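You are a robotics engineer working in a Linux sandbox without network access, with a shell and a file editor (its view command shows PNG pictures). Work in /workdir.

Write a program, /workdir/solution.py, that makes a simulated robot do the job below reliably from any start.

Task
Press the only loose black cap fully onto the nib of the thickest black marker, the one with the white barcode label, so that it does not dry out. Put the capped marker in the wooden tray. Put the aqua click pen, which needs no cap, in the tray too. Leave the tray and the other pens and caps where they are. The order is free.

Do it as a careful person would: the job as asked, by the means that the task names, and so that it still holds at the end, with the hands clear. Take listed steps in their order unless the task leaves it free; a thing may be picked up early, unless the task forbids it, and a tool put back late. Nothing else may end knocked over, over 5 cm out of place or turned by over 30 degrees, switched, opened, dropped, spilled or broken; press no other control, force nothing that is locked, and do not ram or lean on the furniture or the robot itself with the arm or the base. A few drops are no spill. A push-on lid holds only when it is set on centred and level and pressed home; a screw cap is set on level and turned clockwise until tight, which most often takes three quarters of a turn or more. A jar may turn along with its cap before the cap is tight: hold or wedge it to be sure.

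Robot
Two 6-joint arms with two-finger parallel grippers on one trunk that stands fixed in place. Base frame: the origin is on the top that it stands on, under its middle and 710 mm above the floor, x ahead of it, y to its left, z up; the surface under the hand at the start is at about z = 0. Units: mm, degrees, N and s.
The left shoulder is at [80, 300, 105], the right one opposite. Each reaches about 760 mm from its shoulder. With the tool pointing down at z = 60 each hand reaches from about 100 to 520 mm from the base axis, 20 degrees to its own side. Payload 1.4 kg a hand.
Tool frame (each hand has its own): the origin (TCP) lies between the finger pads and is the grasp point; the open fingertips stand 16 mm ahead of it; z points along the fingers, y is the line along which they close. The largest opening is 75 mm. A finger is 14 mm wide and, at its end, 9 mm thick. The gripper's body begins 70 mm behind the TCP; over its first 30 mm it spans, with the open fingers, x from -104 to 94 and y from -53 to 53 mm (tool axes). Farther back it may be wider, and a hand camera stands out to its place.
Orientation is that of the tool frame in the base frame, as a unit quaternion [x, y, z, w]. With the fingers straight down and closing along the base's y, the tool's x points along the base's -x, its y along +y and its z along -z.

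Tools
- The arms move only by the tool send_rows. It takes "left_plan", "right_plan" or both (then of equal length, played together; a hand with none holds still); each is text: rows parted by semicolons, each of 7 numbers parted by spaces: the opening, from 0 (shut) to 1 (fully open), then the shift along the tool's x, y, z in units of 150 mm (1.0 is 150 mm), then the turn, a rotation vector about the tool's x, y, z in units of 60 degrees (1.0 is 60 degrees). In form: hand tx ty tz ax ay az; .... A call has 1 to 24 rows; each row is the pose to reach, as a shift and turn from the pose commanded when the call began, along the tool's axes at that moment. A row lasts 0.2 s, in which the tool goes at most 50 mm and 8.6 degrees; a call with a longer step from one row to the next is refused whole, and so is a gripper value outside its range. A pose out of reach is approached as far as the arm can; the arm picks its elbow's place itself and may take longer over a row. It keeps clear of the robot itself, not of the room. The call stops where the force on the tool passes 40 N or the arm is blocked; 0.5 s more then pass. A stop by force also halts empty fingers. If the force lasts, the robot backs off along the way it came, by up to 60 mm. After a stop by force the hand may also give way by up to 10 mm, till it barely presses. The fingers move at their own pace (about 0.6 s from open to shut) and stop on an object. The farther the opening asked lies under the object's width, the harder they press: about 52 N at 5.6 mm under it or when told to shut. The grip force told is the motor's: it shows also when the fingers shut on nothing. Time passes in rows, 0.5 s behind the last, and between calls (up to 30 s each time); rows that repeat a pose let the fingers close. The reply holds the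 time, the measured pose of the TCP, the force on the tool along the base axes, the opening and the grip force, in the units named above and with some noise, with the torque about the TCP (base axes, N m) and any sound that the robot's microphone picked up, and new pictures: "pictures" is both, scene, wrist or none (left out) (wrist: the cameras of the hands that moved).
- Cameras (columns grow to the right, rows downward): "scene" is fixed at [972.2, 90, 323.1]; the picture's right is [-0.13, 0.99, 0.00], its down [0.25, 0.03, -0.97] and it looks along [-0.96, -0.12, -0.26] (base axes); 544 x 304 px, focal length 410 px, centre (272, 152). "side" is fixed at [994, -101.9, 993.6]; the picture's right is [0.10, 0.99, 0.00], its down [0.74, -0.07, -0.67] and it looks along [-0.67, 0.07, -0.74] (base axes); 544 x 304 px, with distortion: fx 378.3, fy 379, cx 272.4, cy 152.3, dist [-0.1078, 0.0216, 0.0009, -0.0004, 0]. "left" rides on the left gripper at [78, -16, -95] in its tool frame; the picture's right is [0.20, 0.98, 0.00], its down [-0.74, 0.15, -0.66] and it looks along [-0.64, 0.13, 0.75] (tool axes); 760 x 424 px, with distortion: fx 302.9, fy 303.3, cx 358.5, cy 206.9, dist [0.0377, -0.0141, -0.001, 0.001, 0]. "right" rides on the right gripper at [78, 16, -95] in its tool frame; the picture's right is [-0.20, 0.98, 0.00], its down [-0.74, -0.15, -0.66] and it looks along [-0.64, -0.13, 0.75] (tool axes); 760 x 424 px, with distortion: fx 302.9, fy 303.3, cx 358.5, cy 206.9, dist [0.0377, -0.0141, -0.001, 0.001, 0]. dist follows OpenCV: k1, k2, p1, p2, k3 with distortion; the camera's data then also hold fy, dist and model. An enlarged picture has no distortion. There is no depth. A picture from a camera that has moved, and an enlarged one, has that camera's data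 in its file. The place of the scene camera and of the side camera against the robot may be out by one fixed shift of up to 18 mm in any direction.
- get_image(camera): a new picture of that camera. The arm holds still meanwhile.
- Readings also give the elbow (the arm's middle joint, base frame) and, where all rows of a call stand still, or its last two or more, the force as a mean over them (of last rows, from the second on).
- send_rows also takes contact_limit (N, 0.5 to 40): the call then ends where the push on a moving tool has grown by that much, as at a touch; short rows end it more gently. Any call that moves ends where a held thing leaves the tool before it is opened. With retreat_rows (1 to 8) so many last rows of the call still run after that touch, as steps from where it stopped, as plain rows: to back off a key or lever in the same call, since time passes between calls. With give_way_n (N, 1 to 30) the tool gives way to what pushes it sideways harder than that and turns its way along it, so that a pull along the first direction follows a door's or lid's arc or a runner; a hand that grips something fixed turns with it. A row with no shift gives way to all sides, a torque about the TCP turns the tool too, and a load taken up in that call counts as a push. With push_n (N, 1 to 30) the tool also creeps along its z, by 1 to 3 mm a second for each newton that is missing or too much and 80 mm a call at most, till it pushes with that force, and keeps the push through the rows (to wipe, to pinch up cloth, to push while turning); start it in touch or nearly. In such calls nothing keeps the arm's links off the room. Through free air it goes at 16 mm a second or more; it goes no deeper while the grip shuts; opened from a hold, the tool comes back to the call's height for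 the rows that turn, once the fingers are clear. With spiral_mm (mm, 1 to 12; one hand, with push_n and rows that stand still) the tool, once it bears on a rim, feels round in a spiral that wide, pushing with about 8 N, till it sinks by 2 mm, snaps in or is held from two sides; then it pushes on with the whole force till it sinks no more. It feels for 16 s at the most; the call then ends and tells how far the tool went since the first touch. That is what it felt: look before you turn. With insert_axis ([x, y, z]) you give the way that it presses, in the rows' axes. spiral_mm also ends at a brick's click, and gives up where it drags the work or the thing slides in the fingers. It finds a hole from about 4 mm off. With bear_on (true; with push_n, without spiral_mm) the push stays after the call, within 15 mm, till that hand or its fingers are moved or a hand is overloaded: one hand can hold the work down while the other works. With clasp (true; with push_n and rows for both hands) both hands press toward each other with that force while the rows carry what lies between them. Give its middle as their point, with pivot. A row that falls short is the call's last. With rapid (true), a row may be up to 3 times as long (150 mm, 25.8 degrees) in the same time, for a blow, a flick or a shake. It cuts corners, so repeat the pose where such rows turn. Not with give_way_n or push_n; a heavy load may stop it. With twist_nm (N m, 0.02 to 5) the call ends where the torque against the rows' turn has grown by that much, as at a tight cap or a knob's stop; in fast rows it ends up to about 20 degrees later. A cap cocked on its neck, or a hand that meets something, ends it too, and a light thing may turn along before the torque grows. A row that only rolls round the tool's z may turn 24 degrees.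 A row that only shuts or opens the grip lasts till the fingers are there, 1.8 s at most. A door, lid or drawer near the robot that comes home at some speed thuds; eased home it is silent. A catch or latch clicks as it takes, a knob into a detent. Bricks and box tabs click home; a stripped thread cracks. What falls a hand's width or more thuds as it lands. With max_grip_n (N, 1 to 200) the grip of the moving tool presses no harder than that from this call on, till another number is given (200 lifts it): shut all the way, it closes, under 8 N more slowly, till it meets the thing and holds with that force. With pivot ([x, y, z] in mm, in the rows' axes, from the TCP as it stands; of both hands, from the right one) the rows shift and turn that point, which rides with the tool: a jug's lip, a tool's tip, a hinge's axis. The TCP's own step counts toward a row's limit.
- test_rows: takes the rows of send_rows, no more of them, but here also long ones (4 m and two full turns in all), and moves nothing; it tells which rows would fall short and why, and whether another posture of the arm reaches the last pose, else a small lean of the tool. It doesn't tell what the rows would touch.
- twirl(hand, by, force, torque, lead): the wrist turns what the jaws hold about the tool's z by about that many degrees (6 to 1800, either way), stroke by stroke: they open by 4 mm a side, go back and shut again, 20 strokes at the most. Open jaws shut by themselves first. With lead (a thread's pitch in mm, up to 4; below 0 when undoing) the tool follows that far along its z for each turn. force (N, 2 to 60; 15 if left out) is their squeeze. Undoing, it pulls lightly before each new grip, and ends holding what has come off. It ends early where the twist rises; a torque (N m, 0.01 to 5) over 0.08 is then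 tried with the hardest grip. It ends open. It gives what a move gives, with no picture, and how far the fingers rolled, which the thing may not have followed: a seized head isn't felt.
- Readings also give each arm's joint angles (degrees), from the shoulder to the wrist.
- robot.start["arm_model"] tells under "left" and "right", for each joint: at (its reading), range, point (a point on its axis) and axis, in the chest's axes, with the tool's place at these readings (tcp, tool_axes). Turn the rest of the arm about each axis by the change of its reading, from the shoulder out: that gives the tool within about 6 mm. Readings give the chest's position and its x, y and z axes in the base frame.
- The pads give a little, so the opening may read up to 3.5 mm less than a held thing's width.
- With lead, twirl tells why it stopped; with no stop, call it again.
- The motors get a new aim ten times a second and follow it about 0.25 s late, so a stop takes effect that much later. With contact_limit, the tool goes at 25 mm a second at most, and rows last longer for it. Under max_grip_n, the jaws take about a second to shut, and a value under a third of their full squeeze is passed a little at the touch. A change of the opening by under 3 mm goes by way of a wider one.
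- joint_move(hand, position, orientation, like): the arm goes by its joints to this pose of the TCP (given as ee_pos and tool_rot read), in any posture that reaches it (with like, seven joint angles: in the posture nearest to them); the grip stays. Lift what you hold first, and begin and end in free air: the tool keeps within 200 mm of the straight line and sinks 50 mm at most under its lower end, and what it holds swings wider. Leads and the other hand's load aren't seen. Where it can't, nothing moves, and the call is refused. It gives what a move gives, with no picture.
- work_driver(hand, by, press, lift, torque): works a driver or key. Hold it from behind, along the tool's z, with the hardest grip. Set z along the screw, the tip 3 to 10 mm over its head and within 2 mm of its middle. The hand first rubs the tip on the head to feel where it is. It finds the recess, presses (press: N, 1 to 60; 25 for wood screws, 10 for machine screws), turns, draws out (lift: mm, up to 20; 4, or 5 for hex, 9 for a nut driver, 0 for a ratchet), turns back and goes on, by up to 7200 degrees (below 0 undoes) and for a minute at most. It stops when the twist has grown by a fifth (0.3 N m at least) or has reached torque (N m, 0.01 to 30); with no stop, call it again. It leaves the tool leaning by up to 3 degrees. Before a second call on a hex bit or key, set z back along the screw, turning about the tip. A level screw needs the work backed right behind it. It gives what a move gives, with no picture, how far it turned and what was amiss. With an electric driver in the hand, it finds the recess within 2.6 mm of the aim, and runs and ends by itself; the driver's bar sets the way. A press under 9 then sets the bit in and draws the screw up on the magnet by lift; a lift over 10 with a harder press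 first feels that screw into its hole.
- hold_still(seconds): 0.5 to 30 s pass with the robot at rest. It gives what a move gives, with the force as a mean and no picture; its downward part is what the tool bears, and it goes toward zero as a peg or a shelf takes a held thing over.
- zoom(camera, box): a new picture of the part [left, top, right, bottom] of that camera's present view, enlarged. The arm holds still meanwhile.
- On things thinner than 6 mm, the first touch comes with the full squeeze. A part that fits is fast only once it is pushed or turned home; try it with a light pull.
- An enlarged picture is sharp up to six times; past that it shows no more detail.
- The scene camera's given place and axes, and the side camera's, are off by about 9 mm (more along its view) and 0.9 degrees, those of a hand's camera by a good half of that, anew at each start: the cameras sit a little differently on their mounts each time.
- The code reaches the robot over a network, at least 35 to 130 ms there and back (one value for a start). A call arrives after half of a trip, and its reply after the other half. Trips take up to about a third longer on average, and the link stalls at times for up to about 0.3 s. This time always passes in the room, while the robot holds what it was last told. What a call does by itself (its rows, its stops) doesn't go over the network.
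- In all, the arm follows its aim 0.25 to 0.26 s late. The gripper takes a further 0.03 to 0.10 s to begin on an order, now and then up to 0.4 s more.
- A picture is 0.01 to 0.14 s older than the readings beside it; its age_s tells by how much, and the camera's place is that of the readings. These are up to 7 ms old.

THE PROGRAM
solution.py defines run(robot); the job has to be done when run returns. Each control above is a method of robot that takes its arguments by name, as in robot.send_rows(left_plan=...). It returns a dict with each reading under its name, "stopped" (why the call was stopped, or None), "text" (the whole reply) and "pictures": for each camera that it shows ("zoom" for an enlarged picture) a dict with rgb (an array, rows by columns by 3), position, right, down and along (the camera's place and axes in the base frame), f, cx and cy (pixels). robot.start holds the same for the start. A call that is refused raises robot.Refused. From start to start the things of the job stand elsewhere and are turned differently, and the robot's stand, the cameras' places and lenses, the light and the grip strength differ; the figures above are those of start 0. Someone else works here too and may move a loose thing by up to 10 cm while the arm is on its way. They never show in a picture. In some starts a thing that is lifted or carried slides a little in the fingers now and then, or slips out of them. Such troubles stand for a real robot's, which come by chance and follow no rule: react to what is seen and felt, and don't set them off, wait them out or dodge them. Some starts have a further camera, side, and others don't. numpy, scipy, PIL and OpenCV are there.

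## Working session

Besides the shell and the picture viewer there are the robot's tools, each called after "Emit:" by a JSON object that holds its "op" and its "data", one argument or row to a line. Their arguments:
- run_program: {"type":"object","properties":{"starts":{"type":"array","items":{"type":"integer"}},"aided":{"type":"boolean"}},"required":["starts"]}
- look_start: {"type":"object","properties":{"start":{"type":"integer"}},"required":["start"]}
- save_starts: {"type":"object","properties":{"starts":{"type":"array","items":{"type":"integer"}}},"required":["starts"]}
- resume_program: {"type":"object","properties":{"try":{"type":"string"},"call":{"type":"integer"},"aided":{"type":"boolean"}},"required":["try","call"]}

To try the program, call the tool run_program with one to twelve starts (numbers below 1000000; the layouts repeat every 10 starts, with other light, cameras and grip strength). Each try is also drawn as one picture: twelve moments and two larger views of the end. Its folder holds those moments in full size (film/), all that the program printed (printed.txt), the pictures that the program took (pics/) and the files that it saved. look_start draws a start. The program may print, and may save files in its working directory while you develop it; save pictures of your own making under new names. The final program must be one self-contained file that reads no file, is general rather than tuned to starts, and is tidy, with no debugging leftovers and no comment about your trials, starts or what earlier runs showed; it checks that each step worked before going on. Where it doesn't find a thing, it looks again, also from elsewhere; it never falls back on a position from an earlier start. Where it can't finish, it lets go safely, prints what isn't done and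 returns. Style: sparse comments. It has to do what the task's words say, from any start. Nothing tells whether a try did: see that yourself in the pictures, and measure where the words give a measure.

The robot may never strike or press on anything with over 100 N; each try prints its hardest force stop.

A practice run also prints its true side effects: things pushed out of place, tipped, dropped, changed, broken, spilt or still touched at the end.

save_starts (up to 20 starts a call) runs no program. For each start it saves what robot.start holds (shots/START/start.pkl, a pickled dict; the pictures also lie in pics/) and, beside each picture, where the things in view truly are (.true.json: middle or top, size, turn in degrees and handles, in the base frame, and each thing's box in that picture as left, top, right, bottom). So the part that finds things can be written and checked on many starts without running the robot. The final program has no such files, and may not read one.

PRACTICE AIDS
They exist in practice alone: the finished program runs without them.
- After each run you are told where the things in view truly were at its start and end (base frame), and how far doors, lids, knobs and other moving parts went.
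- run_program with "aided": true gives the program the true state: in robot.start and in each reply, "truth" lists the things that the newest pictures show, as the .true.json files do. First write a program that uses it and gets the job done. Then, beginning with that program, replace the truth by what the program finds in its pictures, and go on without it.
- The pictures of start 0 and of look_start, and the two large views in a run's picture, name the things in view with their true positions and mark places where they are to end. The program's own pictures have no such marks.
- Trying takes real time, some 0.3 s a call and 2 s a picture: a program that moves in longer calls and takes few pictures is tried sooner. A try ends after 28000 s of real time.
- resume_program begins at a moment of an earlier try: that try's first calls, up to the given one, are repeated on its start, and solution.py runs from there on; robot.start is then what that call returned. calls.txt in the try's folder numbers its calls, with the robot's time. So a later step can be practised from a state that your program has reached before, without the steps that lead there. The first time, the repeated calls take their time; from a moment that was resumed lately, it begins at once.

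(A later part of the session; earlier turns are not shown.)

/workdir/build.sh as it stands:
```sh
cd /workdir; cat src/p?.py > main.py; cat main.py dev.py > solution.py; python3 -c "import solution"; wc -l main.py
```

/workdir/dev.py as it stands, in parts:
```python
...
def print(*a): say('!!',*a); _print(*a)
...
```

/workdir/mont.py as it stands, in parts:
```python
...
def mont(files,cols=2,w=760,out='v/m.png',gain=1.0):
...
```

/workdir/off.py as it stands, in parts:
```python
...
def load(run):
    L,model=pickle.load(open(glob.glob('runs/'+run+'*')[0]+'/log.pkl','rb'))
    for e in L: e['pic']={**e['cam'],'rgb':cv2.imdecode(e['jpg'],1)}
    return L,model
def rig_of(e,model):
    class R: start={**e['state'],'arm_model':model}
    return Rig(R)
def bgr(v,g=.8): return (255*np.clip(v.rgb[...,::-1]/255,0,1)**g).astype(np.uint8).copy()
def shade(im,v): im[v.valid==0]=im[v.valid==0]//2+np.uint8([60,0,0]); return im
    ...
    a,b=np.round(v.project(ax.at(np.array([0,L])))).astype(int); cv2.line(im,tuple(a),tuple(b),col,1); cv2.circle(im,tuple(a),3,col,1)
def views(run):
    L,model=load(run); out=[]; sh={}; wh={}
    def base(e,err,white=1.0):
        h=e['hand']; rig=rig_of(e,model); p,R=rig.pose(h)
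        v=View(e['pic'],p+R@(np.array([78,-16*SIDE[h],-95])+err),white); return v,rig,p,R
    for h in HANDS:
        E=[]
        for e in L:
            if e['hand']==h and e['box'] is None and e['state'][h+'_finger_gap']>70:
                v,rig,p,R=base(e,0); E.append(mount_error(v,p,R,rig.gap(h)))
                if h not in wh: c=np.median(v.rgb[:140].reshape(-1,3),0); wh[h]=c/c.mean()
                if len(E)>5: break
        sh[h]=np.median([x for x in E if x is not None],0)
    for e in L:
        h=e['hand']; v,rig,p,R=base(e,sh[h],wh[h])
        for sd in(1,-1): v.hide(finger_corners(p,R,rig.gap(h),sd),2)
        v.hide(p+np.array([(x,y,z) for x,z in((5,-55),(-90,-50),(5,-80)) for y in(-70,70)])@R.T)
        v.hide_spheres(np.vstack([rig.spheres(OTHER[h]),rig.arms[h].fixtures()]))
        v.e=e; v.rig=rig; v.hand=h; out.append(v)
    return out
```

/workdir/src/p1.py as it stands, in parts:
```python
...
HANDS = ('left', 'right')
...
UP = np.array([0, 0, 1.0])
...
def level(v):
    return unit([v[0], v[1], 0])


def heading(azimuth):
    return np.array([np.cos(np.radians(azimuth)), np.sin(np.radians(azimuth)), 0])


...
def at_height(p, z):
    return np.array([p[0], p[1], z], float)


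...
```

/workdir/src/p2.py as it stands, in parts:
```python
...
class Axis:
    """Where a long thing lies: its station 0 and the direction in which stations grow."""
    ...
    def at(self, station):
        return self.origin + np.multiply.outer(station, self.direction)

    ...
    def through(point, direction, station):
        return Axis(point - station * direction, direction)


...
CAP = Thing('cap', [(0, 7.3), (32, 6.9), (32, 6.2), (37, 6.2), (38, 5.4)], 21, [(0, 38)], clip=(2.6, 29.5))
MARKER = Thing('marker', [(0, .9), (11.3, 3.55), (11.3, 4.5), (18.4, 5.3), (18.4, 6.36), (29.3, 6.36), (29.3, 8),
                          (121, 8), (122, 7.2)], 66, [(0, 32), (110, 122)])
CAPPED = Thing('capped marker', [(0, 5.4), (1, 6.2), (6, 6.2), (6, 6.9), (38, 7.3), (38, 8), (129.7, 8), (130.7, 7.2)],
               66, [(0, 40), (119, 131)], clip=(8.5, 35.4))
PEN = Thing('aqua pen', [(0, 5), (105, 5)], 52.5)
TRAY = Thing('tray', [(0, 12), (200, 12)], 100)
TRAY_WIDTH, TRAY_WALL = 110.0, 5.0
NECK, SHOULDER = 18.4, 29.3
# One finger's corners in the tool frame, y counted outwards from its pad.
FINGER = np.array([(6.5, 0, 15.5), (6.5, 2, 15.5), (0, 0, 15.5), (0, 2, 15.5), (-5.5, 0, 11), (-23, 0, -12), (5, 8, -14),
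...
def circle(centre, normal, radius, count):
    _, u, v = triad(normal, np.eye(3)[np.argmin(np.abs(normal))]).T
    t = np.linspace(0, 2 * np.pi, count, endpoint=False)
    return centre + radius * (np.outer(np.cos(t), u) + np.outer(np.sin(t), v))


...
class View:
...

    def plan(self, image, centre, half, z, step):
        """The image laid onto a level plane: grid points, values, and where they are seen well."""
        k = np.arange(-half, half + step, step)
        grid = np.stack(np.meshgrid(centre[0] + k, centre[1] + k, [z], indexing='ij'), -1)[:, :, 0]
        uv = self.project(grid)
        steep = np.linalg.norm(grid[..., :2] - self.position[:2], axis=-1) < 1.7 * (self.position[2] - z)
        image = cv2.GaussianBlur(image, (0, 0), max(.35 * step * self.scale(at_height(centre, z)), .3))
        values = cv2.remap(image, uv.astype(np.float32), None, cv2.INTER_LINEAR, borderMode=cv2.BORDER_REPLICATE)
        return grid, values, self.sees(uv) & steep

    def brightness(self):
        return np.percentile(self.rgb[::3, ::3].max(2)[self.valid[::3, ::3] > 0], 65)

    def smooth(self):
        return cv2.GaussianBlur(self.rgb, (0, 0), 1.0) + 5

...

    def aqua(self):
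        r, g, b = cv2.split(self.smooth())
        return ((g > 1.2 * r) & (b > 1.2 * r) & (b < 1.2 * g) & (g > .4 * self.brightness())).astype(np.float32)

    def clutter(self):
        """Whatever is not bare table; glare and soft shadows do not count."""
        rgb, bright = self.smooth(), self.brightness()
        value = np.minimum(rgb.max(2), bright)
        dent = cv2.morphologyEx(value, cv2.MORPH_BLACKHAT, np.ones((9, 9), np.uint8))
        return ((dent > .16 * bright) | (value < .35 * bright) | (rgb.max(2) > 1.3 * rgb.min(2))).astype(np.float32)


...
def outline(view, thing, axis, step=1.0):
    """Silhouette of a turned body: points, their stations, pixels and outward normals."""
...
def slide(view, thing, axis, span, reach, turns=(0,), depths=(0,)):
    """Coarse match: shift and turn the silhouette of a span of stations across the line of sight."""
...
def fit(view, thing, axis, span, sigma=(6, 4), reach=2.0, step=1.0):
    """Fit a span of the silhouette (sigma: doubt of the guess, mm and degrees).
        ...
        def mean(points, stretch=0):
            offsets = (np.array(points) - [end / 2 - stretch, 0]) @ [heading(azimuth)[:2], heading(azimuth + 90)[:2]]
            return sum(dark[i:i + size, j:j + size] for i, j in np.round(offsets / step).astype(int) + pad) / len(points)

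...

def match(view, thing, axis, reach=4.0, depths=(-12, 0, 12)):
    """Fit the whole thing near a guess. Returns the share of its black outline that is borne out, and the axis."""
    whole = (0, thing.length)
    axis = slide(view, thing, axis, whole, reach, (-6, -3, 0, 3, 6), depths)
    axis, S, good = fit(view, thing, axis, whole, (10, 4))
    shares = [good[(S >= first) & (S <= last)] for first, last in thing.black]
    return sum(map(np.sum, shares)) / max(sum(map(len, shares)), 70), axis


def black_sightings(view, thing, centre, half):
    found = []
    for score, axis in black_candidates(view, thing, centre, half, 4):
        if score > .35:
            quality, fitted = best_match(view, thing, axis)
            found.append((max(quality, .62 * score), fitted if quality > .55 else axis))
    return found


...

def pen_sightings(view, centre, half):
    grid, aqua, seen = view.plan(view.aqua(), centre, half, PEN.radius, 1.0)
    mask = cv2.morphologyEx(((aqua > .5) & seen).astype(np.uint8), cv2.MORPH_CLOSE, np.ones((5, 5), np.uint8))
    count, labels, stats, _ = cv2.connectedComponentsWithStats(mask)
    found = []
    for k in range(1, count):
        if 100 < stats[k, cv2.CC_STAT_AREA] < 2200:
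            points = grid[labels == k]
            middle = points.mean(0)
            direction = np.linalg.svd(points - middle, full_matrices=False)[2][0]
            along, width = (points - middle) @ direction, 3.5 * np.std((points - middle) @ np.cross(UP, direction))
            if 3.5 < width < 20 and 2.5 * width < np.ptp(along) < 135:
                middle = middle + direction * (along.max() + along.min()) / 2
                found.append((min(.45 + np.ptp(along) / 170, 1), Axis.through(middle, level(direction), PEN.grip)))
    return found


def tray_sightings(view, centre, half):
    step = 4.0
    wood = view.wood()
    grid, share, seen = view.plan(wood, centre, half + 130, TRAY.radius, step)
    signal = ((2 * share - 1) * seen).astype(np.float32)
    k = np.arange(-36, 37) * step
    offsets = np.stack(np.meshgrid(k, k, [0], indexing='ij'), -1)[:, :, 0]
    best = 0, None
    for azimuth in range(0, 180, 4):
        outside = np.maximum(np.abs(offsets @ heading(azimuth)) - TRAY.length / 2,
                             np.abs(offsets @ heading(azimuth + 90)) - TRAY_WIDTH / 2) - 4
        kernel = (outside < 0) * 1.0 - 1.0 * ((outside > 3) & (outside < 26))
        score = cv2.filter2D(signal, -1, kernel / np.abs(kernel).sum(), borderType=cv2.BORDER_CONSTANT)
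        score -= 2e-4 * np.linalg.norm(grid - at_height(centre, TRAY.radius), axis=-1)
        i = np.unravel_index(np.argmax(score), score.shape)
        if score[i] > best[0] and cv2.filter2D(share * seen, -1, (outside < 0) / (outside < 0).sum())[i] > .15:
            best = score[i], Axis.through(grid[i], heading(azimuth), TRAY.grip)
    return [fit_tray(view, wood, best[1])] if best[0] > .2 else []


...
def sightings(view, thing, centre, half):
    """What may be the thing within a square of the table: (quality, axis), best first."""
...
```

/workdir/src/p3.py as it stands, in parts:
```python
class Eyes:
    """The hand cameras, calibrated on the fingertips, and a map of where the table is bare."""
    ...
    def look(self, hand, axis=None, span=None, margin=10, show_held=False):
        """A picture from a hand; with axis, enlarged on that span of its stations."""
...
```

```bash
cd /workdir; cut -c1-130 runs/011_start5/trace.txt | sed -n '270,330p'; cat > t9.py <<'E'
from off import *
V=views('011')
ims=[]
for k in [49,50,51,52,54,55,56,57,62]:
    v=V[k-1]; im=shade(bgr(v),v); a=v.aqua()>.5; im[a]=(255,0,255)
    cv2.putText(im,str(k),(10,30),0,1,(0,255,255),2); ims.append(im)
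mont(ims,3,600)
E
python3 t9.py; cat mont.py
```

```text
  391 c329 p103    sightings aqua pen [[0.89 Ax([530  18   5] az105 el0)]]
  391 c329 p103   examine aqua pen Ax([530  18   5] az105 el0)
  391 c329 p103  find  -> Ax([530  18   5] az105 el0)
  391 c329 p103  > pick aqua pen left [ 0.8  0.  -0.6] 0
  395 c332 p104    sightings aqua pen [[0.70 Ax([504 134   5] az-75 el0)]]
  395 c332 p104   look_down None
  396 c333 p104  pick  -> False
  396 c333 p104 !! Setback: the aqua pen could not be picked up
  396 c333 p104 > recover the aqua pen could not be picked up
  396 c333 p104 > stow aqua pen
  396 c333 p104  > find tray
  397 c335 p105    sightings tray [[1.00 Ax([ 405 -305    6] az111 el2)]]
  397 c335 p105   examine tray Ax([ 405 -305    9] az111 el0)
  397 c335 p105  find  -> Ax([ 405 -305    9] az111 el0)
  397 c335 p105  > find aqua pen ..
  400 c338 p106    sightings aqua pen [[0.89 Ax([533  17   5] az105 el0)]]
  400 c338 p106   examine aqua pen Ax([533  17   5] az105 el0)
  400 c338 p106  find  -> Ax([533  17   5] az105 el0)
  400 c338 p106  > pick aqua pen left [ 0.9  0.  -0.4] 0
  403 c341 p107    sightings aqua pen [[0.89 Ax([535  17   5] az105 el0)]]
  403 c341 p107   look_down Ax([535  17   5] az105 el0)
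  404 c343 p108    sightings aqua pen [[0.86 Ax([535  22   5] az105 el0)]]
  404 c343 p108   look_down Ax([535  22   5] az105 el0)
  405 c345 p109    sightings aqua pen [[0.77 Ax([533  30   5] az105 el0)]]
  405 c345 p109   look_down Ax([533  30   5] az105 el0)
  406 c347 p110    sightings aqua pen [[0.75 Ax([532  30   5] az105 el0)]]
  406 c347 p110   look_down Ax([532  30   5] az105 el0)
  409 c349 p110   touch_down 1.8 z=17.3 F=[-4.2, 1.7, -0.8]
  410 c350 p110   grip left 0 gap 7.6 f 55
  411 c351 p110  pick  -> True
  411 c351 p110  > lay_aside left ..
  418 c354 p110   touch_down 3.3 z=18.8 F=[-0.6, 2.6, -0.1]
  419 c355 p110   grip left 20 gap 20.6 f 0
  420 c356 p110  > find aqua pen ..
  426 c360 p111    sightings aqua pen [[0.91 Ax([ 166 -122    5] az83 el0)]]
  426 c360 p111   examine aqua pen Ax([ 166 -122    5] az83 el0)
  426 c360 p111  find  -> Ax([ 166 -122    5] az83 el0)
  426 c360 p111  > pick aqua pen right [-1. -0.  0.] 0
  428 c363 p112    sightings aqua pen [[0.91 Ax([ 167 -122    5] az83 el0)]]
  428 c363 p112   look_down Ax([ 167 -122    5] az83 el0)
  429 c365 p113    sightings aqua pen [[0.92 Ax([ 168 -122    5] az83 el0)]]
  429 c365 p113   look_down Ax([ 168 -122    5] az83 el0)
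  432 c367 p113   touch_down 0.8 z=17.3 F=[0.4, -1.7, 1.0]
  433 c368 p113   grip right 0 gap 7.4 f 55
  434 c369 p113  pick  -> True
  438 c373 p114  sightings tray [[0.97 Ax([ 402 -309    8] az110 el1)]]
  440 c375 p115  sightings tray [[0.93 Ax([ 402 -308    7] az110 el1)]]
  445 c379 p115  touch_down 4.4 z=21.6 F=[0.1, 0.6, 0.9]
  446 c380 p115  grip right 20 gap 20.7 f 0
  448 c381 p115 > check_tray [aqua pen capped marker]
  448 c381 p115  > find tray
  453 c384 p116    sightings tray [[1.00 Ax([ 405 -306    5] az111 el2)]]
  453 c384 p116   examine tray Ax([ 405 -306    8] az111 el0)
  453 c384 p116  find  -> Ax([ 405 -306    8] az111 el0)
  457 c387 p117  sightings tray [[0.92 Ax([ 402 -306    5] az110 el2)]]
  457 c387 p117  sightings aqua pen [[0.89 Ax([ 371 -160    5] az-69 el0)]]
  457 c387 p117  sightings capped marker [[1.00 Ax([ 379 -263   10] az111 el4)]]
  457 c387 p117 check_tray [aqua pen capped marker]
  457 c387 p117 > finish 
  466 c391 p117 !! Done: the capped marker and the aqua pen lie in the tray.
import sys,cv2,numpy as np
def mont(files,cols=2,w=760,out='v/m.png',gain=1.0):
    ims=[]
    for f in files:
        im=cv2.imread(f) if isinstance(f,str) else f
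        im=cv2.resize(im,(w,int(w*im.shape[0]/im.shape[1])),interpolation=cv2.INTER_AREA if w<im.shape[1] else cv2.INTER_CUBIC)
        if gain!=1: im=(255*(im/255.)**(1/gain)).astype(np.uint8)
        if isinstance(f,str): cv2.putText(im,f.split('/')[-1][:-4]+' '+(f.split('/')[1] if f.count('/')>1 else ''),(4,14),0,.45,(0,255,255),1)
        ims.append(im)
    H=max(i.shape[0] for i in ims)
    ims=[np.pad(i,((0,H-i.shape[0]),(0,0),(0,0))) for i in ims]
    while len(ims)%cols: ims.append(ims[0]*0)
    cv2.imwrite(out,np.vstack([np.hstack(ims[i:i+cols]) for i in range(0,len(ims),cols)]))
if __name__=='__main__': mont(sys.argv[4:],int(sys.argv[1]),int(sys.argv[2]),gain=float(sys.argv[3]))
```

View /workdir/v/m.png

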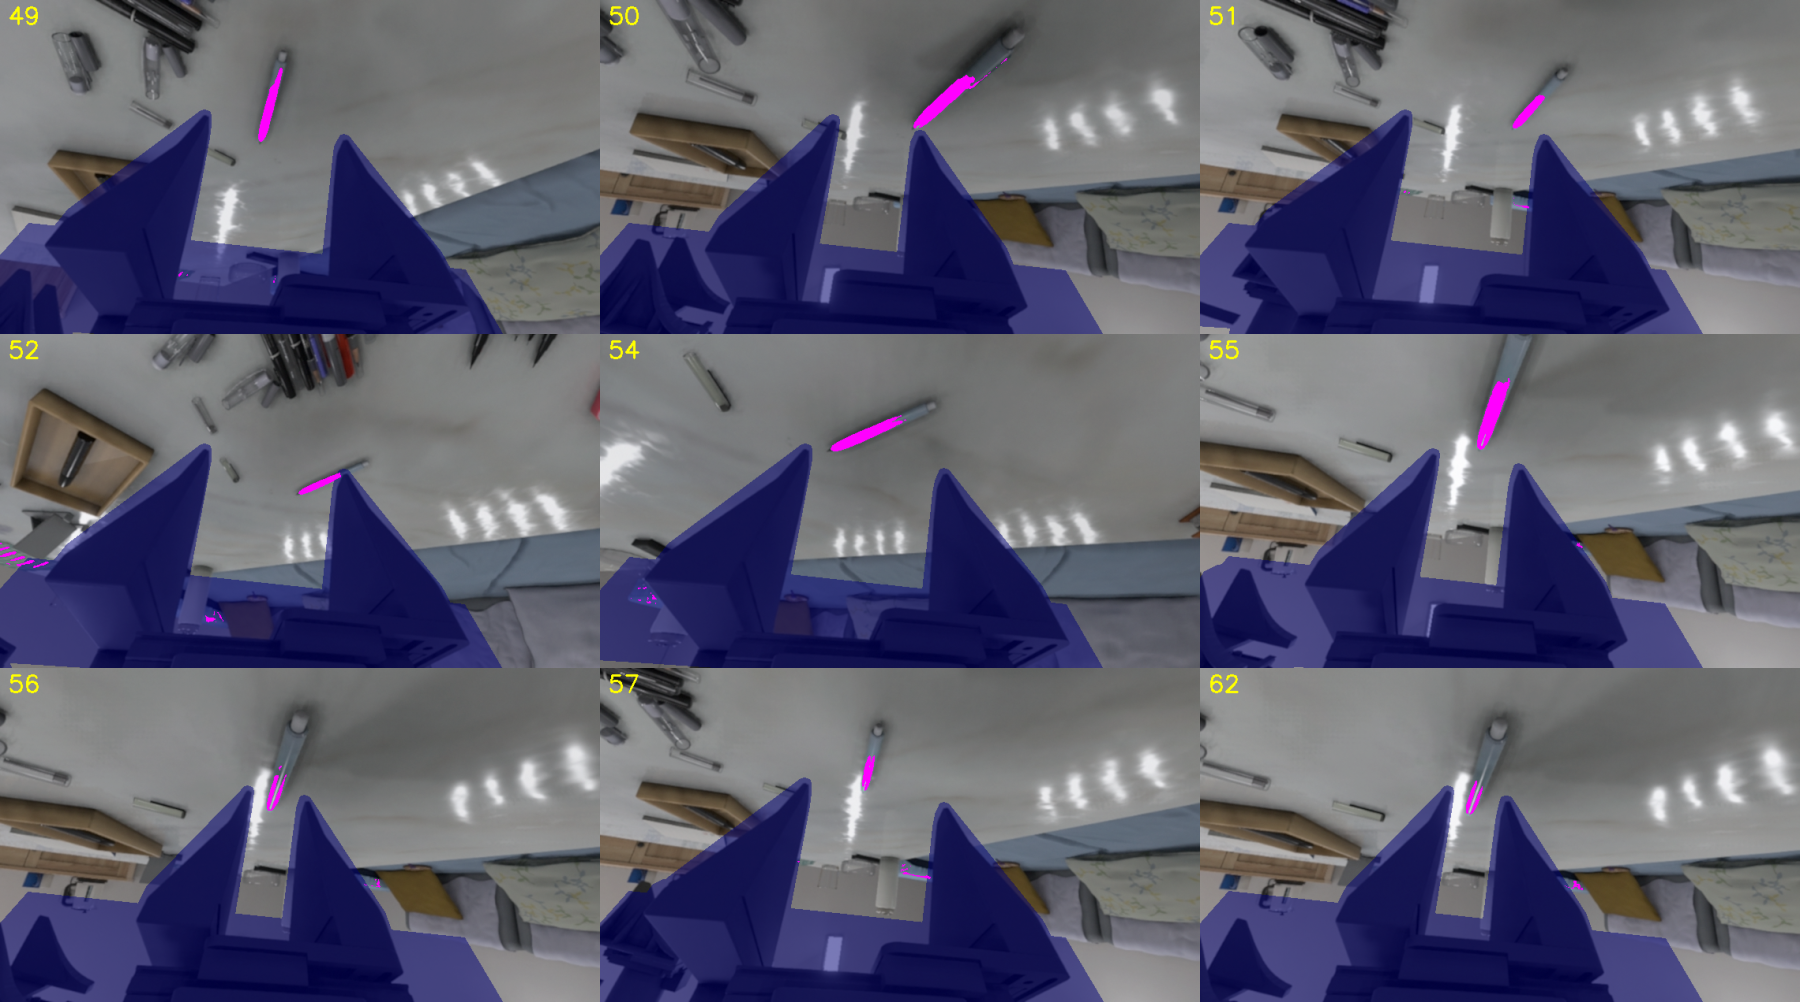

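```bash
cd /workdir; cat > t9.py <<'E'
from off import *
V=views('011')
ims=[]
for k in [49,50,55,56,111,113]:
    v=V[k-1]; r,g,b=cv2.split(v.smooth())
    c=np.log((g+b)/2/r)
    im=bgr(v); ims.append(im)
    h=cv2.applyColorMap(np.clip(c/.4*255,0,255).astype(np.uint8),cv2.COLORMAP_JET); h[v.valid==0]=0; ims.append(h)
mont(ims,4,480)
E
python3 t9.py; python3 - <<'E'
import json,glob
j=json.load(open(glob.glob('/workdir/shots/0/pics/*left*.true.json')[0]))
for t in (j if isinstance(j,list) else j.get('things',j)):
    if 'aqua' in str(t) or 'pen' in str(t)[:60]: print(t)
E
```

```text
{'name': 'wooden pen tray', 'centre': [220.0, -214.0, 12.0], 'size': [200.0, 110.0, 24.0], 'yaw': 99.0, 'tilt': 0, 'foot_top_z': [0.0, 24.0]}
{'name': 'aqua click pen', 'centre': [460.0, 64.0, 5.0], 'size': [9.0, 11.0, 105.0], 'yaw': -160.0, 'tilt': 90, 'foot_top_z': [0.0, 11.0], 'box': [-23, 70, 112, 96]}
{'name': 'black brush pen', 'centre': [373.0, 284.0, 5.0], 'size': [9.0, 9.0, 124.0], 'yaw': -98.0, 'tilt': 90, 'foot_top_z': [0.0, 9.0], 'box': [326, -17, 382, 119]}
{'name': 'pen holder', 'centre': [477.0, 376.0, 51.0], 'size': [76.0, 76.0, 102.0], 'yaw': -83.0, 'tilt': 0, 'foot_top_z': [0.0, 102.0], 'box': [379, 143, 509, 294]}
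{'name': 'peach gel pen', 'centre': [346.0, 265.0, 5.0], 'size': [9.0, 9.0, 118.0], 'yaw': -99.0, 'tilt': 90, 'foot_top_z': [0.0, 9.0], 'box': [306, -17, 343, 76]}
{'name': 'black sign pen', 'centre': [357.0, 239.0, 5.0], 'size': [10.0, 10.0, 120.0], 'yaw': -99.0, 'tilt': 90, 'foot_top_z': [0.0, 10.0], 'box': [268, -17, 300, 82]}
{'name': 'grey twin-tip pen', 'centre': [337.0, 256.0, 4.0], 'size': [9.0, 9.0, 112.0], 'yaw': -100.0, 'tilt': 90, 'foot_top_z': [0.0, 9.0], 'box': [294, -17, 322, 55]}
{'name': 'olive gel pen', 'centre': [333.0, 329.0, 4.0], 'size': [8.0, 8.0, 134.0], 'yaw': -94.0, 'tilt': 90, 'foot_top_z': [0.0, 8.0], 'box': [397, -18, 449, 92]}
{'name': 'grey rollerball pen', 'centre': [334.0, 365.0, 5.0], 'size': [10.0, 10.0, 116.0], 'yaw': -92.0, 'tilt': 90, 'foot_top_z': [0.0, 10.0], 'box': [449, -18, 515, 94]}
{'name': 'white gel pen cap', 'centre': [340.0, 156.0, 4.0], 'size': [11.0, 9.0, 44.0], 'yaw': -90.0, 'tilt': 90, 'foot_top_z': [0.0, 9.0]}
{'name': 'charcoal pencil guard', 'centre': [369.0, 143.0, 4.0], 'size': [8.0, 8.0, 36.0], 'yaw': -88.0, 'tilt': 90, 'foot_top_z': [0.0, 8.0], 'box': [123, -19, 140, 2]}
{'name': 'frosted gel pen', 'centre': [300.0, 181.0, 4.0], 'size': [8.0, 8.0, 127.0], 'yaw': -97.0, 'tilt': 90, 'foot_top_z': [0.0, 9.0]}
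```

View /workdir/v/m.png

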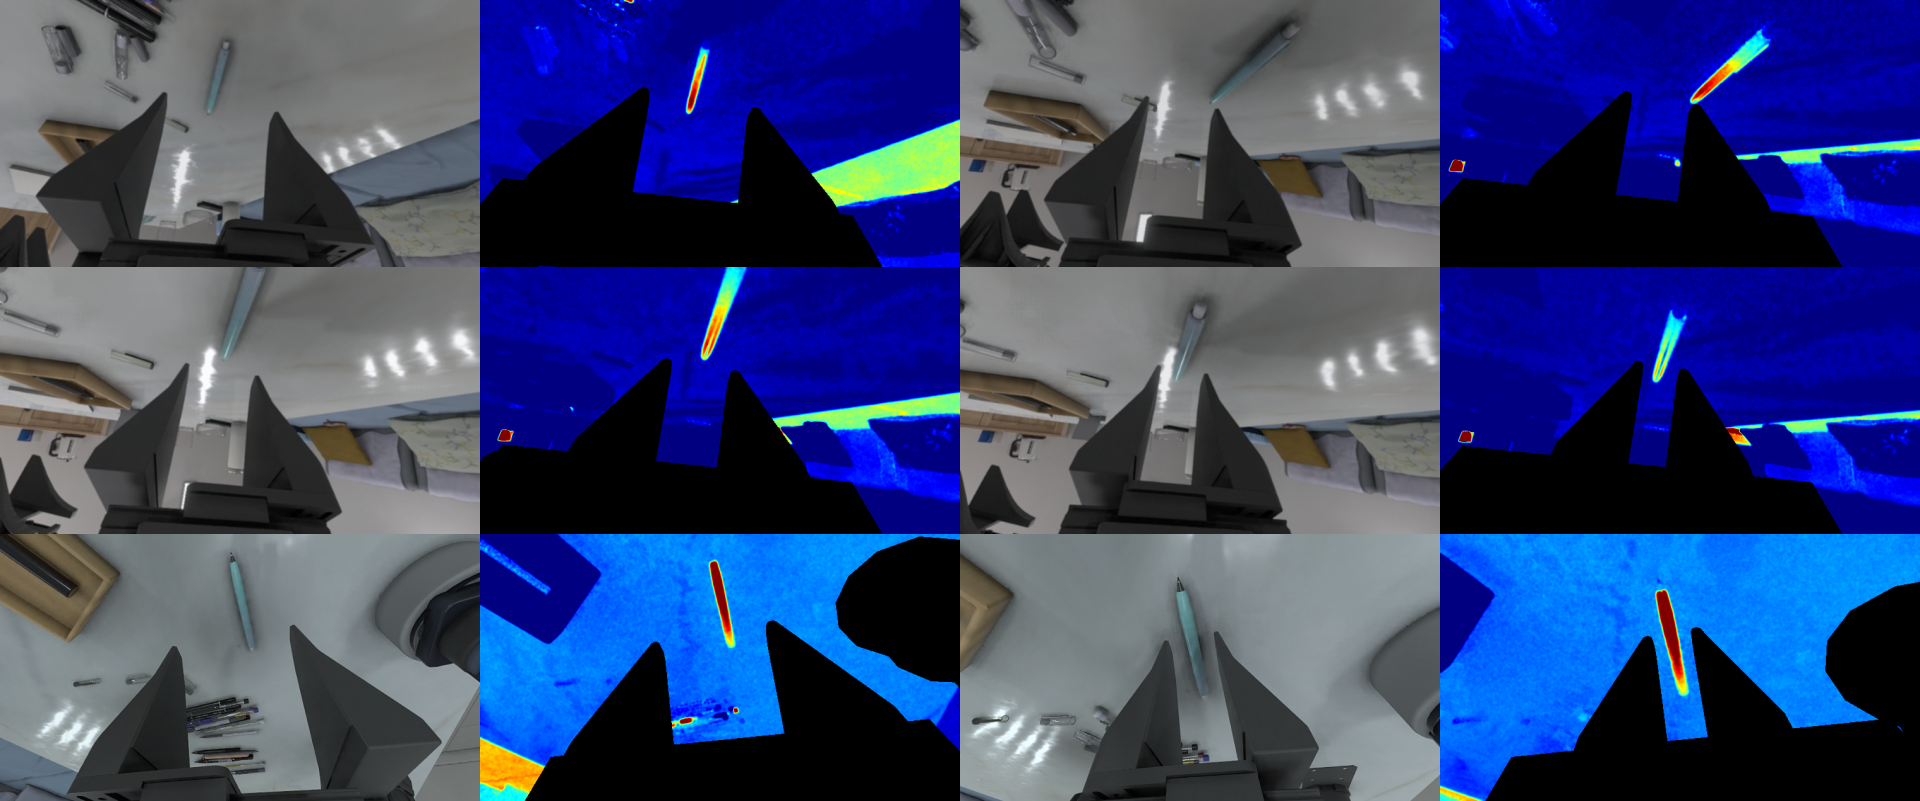

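```bash
cd /workdir; python3 - <<'E'
s=open('off.py').read()
s=s[:s.index('def views(run):')]+'''THINGS={t.name:t for t in (CAP,MARKER,CAPPED,PEN,TRAY)}
def views(run,only=None):
    L,model=load(run); out=[]; rig=rig_of(L[0],model); eyes=Eyes(rig)
    for i,e in enumerate(L):
        if only is not None and i+1 not in only and not (e['box'] is None and len(eyes.mounts[e['hand']])<5 and e['state'][e['hand']+'_finger_gap']>70): out.append(None); continue
        rig=rig_of(e,model); eyes.rig=rig
        rig.held={h:v and (THINGS[v[0]],Axis(v[1],v[2])) for h,v in e.get('held',dict.fromkeys(HANDS)).items()}
        rig.picture=lambda *a,e=e: e['pic']; eyes.box=lambda *a:None
        show='see_' in e['tag'] or (e['tag'].split('/')[-1] in('put_cap_on','drive') and e['box'] is not None)
        v=eyes.look(e['hand'],None if e['box'] is None else Axis(UP,UP),None,show_held=show)
        v.e=e; v.rig=rig; v.hand=e['hand']; v.eyes=eyes; out.append(v)
    return out
def ax(x,y,z,az,el=0): return Axis(np.array([x,y,z],float),heading(az)*np.cos(np.radians(el))+UP*np.sin(np.radians(el)))
def fa(x): return 'Ax(%s az%.0f el%.0f)'%(x.origin.round().astype(int),np.degrees(np.arctan2(x.direction[1],x.direction[0])),np.degrees(np.arcsin(x.direction[2])))
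def draw(im,v,thing,axis,col=(0,255,0)):
    for u in outline(v,thing,axis)[2]: cv2.circle(im,tuple(np.round(u).astype(int)),1,col,-1)
def label(im,t): cv2.putText(im,str(t),(8,28),0,.9,(0,255,255),2); return im
'''
open('off.py','w').write(s)
E
cat > t9.py <<'E'
from off import *
V=views('011',[11,13,16,19,41,42])
ims=[]
for k,T,g in [(11,MARKER,ax(176,107,6,88)),(13,MARKER,ax(176,107,6,88)),(16,MARKER,ax(177,108,6,88)),(19,MARKER,ax(176,108,6,88)),(41,CAPPED,ax(209,-101,10,103)),(42,CAPPED,ax(212,-103,9,103))]:
    v=V[k-1]; im=shade(bgr(v),v); draw(im,v,T,g,(0,0,255))
    t=time.time(); q,a=match(v,T,g,16); draw(im,v,T,a); print(k,q,fa(a),time.time()-t, [ (round(q,2),fa(a)) for q,a in [match(v,T,g,4)]])
    ims.append(label(im,k))
mont(ims,3,640)
E
python3 t9.py
```

```text
11 0.6666666666666666 Ax([177  98  -2] az90 el-0) 0.285876989364624 [(np.float64(0.67), 'Ax([177  98  -2] az90 el-0)')]
13 0.9126984126984127 Ax([179 109   7] az88 el-0) 1.1040053367614746 [(np.float64(0.91), 'Ax([179 109   7] az88 el-0)')]
16 0.912 Ax([178 109   7] az88 el-0) 0.9221384525299072 [(np.float64(0.91), 'Ax([178 109   7] az88 el-0)')]
19 0.912 Ax([179 109   8] az88 el-0) 0.9612100124359131 [(np.float64(0.91), 'Ax([179 109   8] az88 el-0)')]
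41 0.7682926829268293 Ax([ 212 -103   10] az103 el-1) 0.8392763137817383 [(np.float64(0.77), 'Ax([ 212 -103   10] az103 el-1)')]
42 0.6280487804878049 Ax([ 212 -100    3] az103 el2) 0.8499794006347656 [(np.float64(0.63), 'Ax([ 212 -100    3] az103 el2)')]
```

View /workdir/v/m.png

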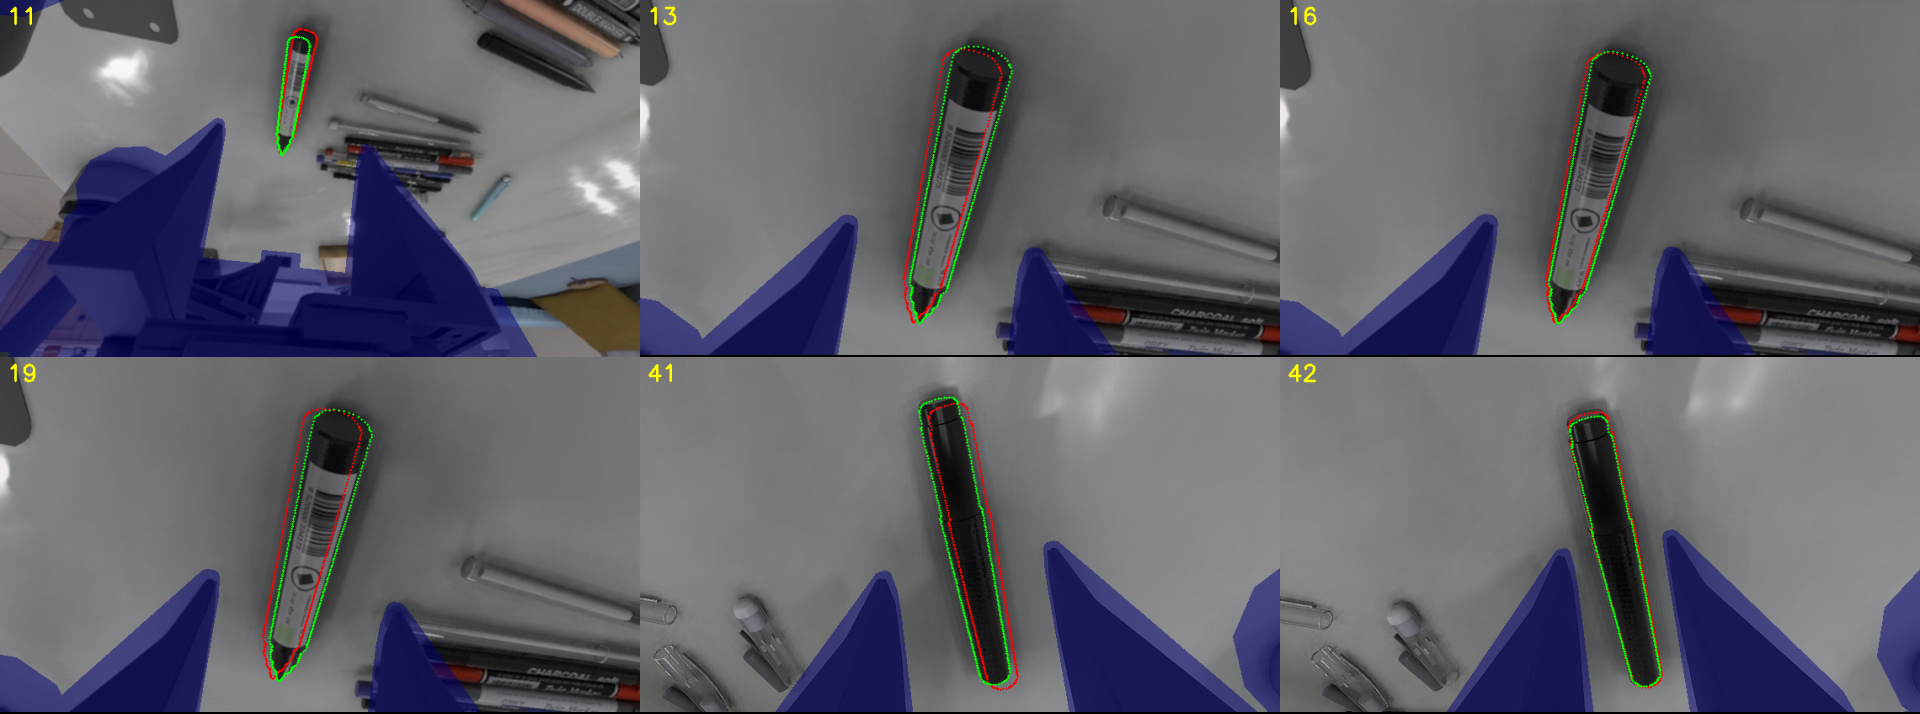

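```bash
cd /workdir; python3 - <<'E'
s=open('src/p2.py').read()
a=s.index('def match('); b=s.index('def black_sightings')
s=s[:a]+'''def match(view, thing, axis, reach=4.0):
    """Fit the whole thing near a guess. Returns the share of its black outline that is borne out, and the axis."""
    whole, best = (0, thing.length), (0.0, axis)
    for depth in (0, -11, 11):
        guess = slide(view, thing, axis, whole, reach, (-6, -3, 0, 3, 6), [depth])
        fitted, S, good = fit(view, thing, guess, whole, (10, 4))
        shares = [good[(S >= first) & (S <= last)] for first, last in thing.black]
        quality = sum(map(np.sum, shares)) / max(sum(map(len, shares)), 70)
        if quality > best[0]:
            best = quality, fitted
        if quality > .88:
            break
    return best


'''+s[b:]
a=s.index('def pen_sightings('); b=s.index('def tray_sightings')
s=s[:a]+'''def pen_sightings(view, centre, half):
    """Long aqua patches; the colour is strong near the tip and fades towards the button."""
    grid, tint, seen = view.plan(view.aqua(), centre, half + 50, PEN.radius, 1.0, slant=2.6)
    tint = (tint - np.median(np.r_[tint[seen & (np.abs(tint) < .15)], 0])) * seen
    mask = cv2.morphologyEx((tint > .065).astype(np.uint8), cv2.MORPH_CLOSE, np.ones((5, 5), np.uint8))
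    count, labels, stats, _ = cv2.connectedComponentsWithStats(mask)
    found = []
    for k in range(1, count):
        if not 100 < stats[k, cv2.CC_STAT_AREA] < 2600 or np.sum(tint[labels == k] > .14) < 25:
            continue
        points = grid[labels == k]
        middle = points.mean(0)
        direction = level(np.linalg.svd(points - middle, full_matrices=False)[2][0])
        along, width = (points - middle) @ direction, 3.5 * np.std((points - middle) @ np.cross(UP, direction))
        if 3.5 < width < 22 and 2.5 * width < np.ptp(along) < 150:
            ends = np.array([along.min(), along.max()])
            beyond = np.round((middle + np.outer(ends + [-4, 4], direction) - grid[0, 0])[:, :2]).astype(int)
            whole = seen[tuple(np.clip(beyond, 0, len(seen) - 1).T)]
            if whole.sum() == 1:
                ends += ~whole * np.array([-1, 1]) * max(PEN_TINTED - np.ptp(along), 0)
            found.append((min(.45 + np.ptp(along) / 170, 1), Axis.through(middle + direction * ends.mean(), direction, PEN.grip)))
    return found


'''+s[b:]
a=s.index('    def aqua(self)'); b=s.index('    def clutter')
s=s[:a]+'''    def aqua(self):
        r, g, b = cv2.split(self.smooth())
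        return np.log(np.minimum(g, b) / r) * ((b < 1.25 * g) & (g > .3 * self.brightness()))

'''+s[b:]
s=s.replace("def plan(self, image, centre, half, z, step):","def plan(self, image, centre, half, z, step, slant=1.7):").replace("< 1.7 * (self.position[2] - z)","< slant * (self.position[2] - z)")
s=s.replace("TRAY_WIDTH, TRAY_WALL = 110.0, 5.0\n","TRAY_WIDTH, TRAY_WALL = 110.0, 5.0\nPEN_TINTED = 88.0\n")
open('src/p2.py','w').write(s)
E
cat > t9.py <<'E'
from off import *
V=views('011')
out=[]
for k,v in enumerate(V,1):
    if v.e['box'] is None:
        c=v.position+v.axes[2]*min(-v.position[2]/min(v.axes[2][2],-.3),200); 
        f=sightings(v,PEN,at_height(c,0),240)
        if f: out.append('%d:'%k+' '.join('%.2f(%.0f,%.0f|%.0f)'%(q,*a.at(52.5)[:2],np.degrees(np.arctan2(a.direction[1],a.direction[0]))%180) for q,a in f))
print('  '.join(out))
for r in '1 3 4 6 8'.split():
  out=[]
  for k,v in enumerate(views('010_start'+r),1):
    if v.e['box'] is None:
        c=v.position+v.axes[2]*min(-v.position[2]/min(v.axes[2][2],-.3),200); 
        f=sightings(v,PEN,at_height(c,0),240)
        if f: out.append('%d:'%k+' '.join('%.2f(%.0f,%.0f|%.0f)'%(q,*a.at(52.5)[:2],np.degrees(np.arctan2(a.direction[1],a.direction[0]))%180) for q,a in f))
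  print(r,'  '.join(out))
E
python3 t9.py
```

```text
1:1.00(451,64|108)  2:0.88(437,61|112)  3:1.00(452,61|107)  11:1.00(441,66|108)  14:1.00(441,68|108)  17:1.00(441,67|108)  39:1.00(440,64|106)  43:0.72(461,67|105)  45:0.77(472,40|105)  48:1.00(461,62|108)  49:1.00(458,65|108)  50:1.00(499,76|101)  51:1.00(514,76|106)  52:0.88(509,71|107)  53:1.00(515,77|105)  54:1.00(513,81|105)  55:1.00(519,81|105)  56:0.96(516,91|105)  57:1.00(516,76|105)  58:0.85(511,72|108)  59:1.00(515,77|105)  60:1.00(514,81|105)  61:1.00(518,80|105)  62:0.94(515,91|105)  63:1.00(516,76|105)  64:1.00(513,80|105)  65:1.00(518,81|105)  66:1.00(516,75|105)  67:1.00(513,81|105)  68:1.00(519,81|105)  69:0.97(516,90|105)  70:1.00(516,77|105)  71:1.00(512,81|105)  72:1.00(519,79|105)  73:0.97(516,91|105)  75:1.00(516,76|105)  76:0.84(511,72|108)  77:1.00(516,78|105)  78:1.00(514,80|105)  79:1.00(518,81|105)  80:1.00(517,89|105)  81:1.00(516,77|105)  82:0.86(511,73|108)  83:1.00(516,80|105)  84:1.00(513,81|105)  85:1.00(519,80|105)  86:0.98(516,90|105)  87:1.00(516,76|105)  88:0.86(511,72|108)  89:1.00(516,76|105)  90:1.00(514,81|105)  91:1.00(519,80|105)  92:1.00(517,87|105)  93:1.00(516,76|105)  94:0.85(510,72|108)  95:1.00(515,77|105)  96:1.00(514,83|105)  97:1.00(518,80|105)  98:0.95(516,89|105)  99:1.00(515,76|104)  100:1.00(513,82|105)  101:1.00(519,81|105)  102:1.00(516,76|105)  103:1.00(513,81|105)  104:1.00(518,80|105)  106:1.00(516,79|104)  107:1.00(518,79|104)  108:1.00(519,82|105)  109:1.00(519,81|105)  110:1.00(519,81|105)  111:1.00(174,-59|83)  112:1.00(175,-59|83)  113:1.00(176,-59|83)  116:1.00(389,-198|110)  117:1.00(386,-198|111)
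1 1:0.91(429,125|109)  3:0.98(445,144|104)  5:0.75(452,139|104)  6:1.00(452,132|107)  11:0.80(475,136|96)
3 1:1.00(418,58|111)  3:1.00(408,62|112)  5:1.00(409,59|111)  6:1.00(412,55|110)  9:0.65(458,43|119)  11:1.00(429,94|103)
4 1:0.95(443,28|109)  2:0.77(460,-21|107)  3:0.98(451,38|109)  5:1.00(457,29|108)  6:1.00(456,25|109)  9:1.00(447,-14|107)  10:0.70(458,-5|106)  11:1.00(455,7|107)
6 1:1.00(416,66|103)  3:0.98(436,63|101)  5:0.95(450,64|102)  6:1.00(454,73|103)  9:0.63(458,61|122)  11:1.00(464,76|108)
8 1:1.00(469,55|110)  3:1.00(473,36|110)  5:1.00(466,50|111)  6:1.00(469,48|110)  9:0.89(472,60|114)  11:1.00(467,74|108)
```

```bash
cd /workdir; sh build.sh
```

```text
1376 main.py
```

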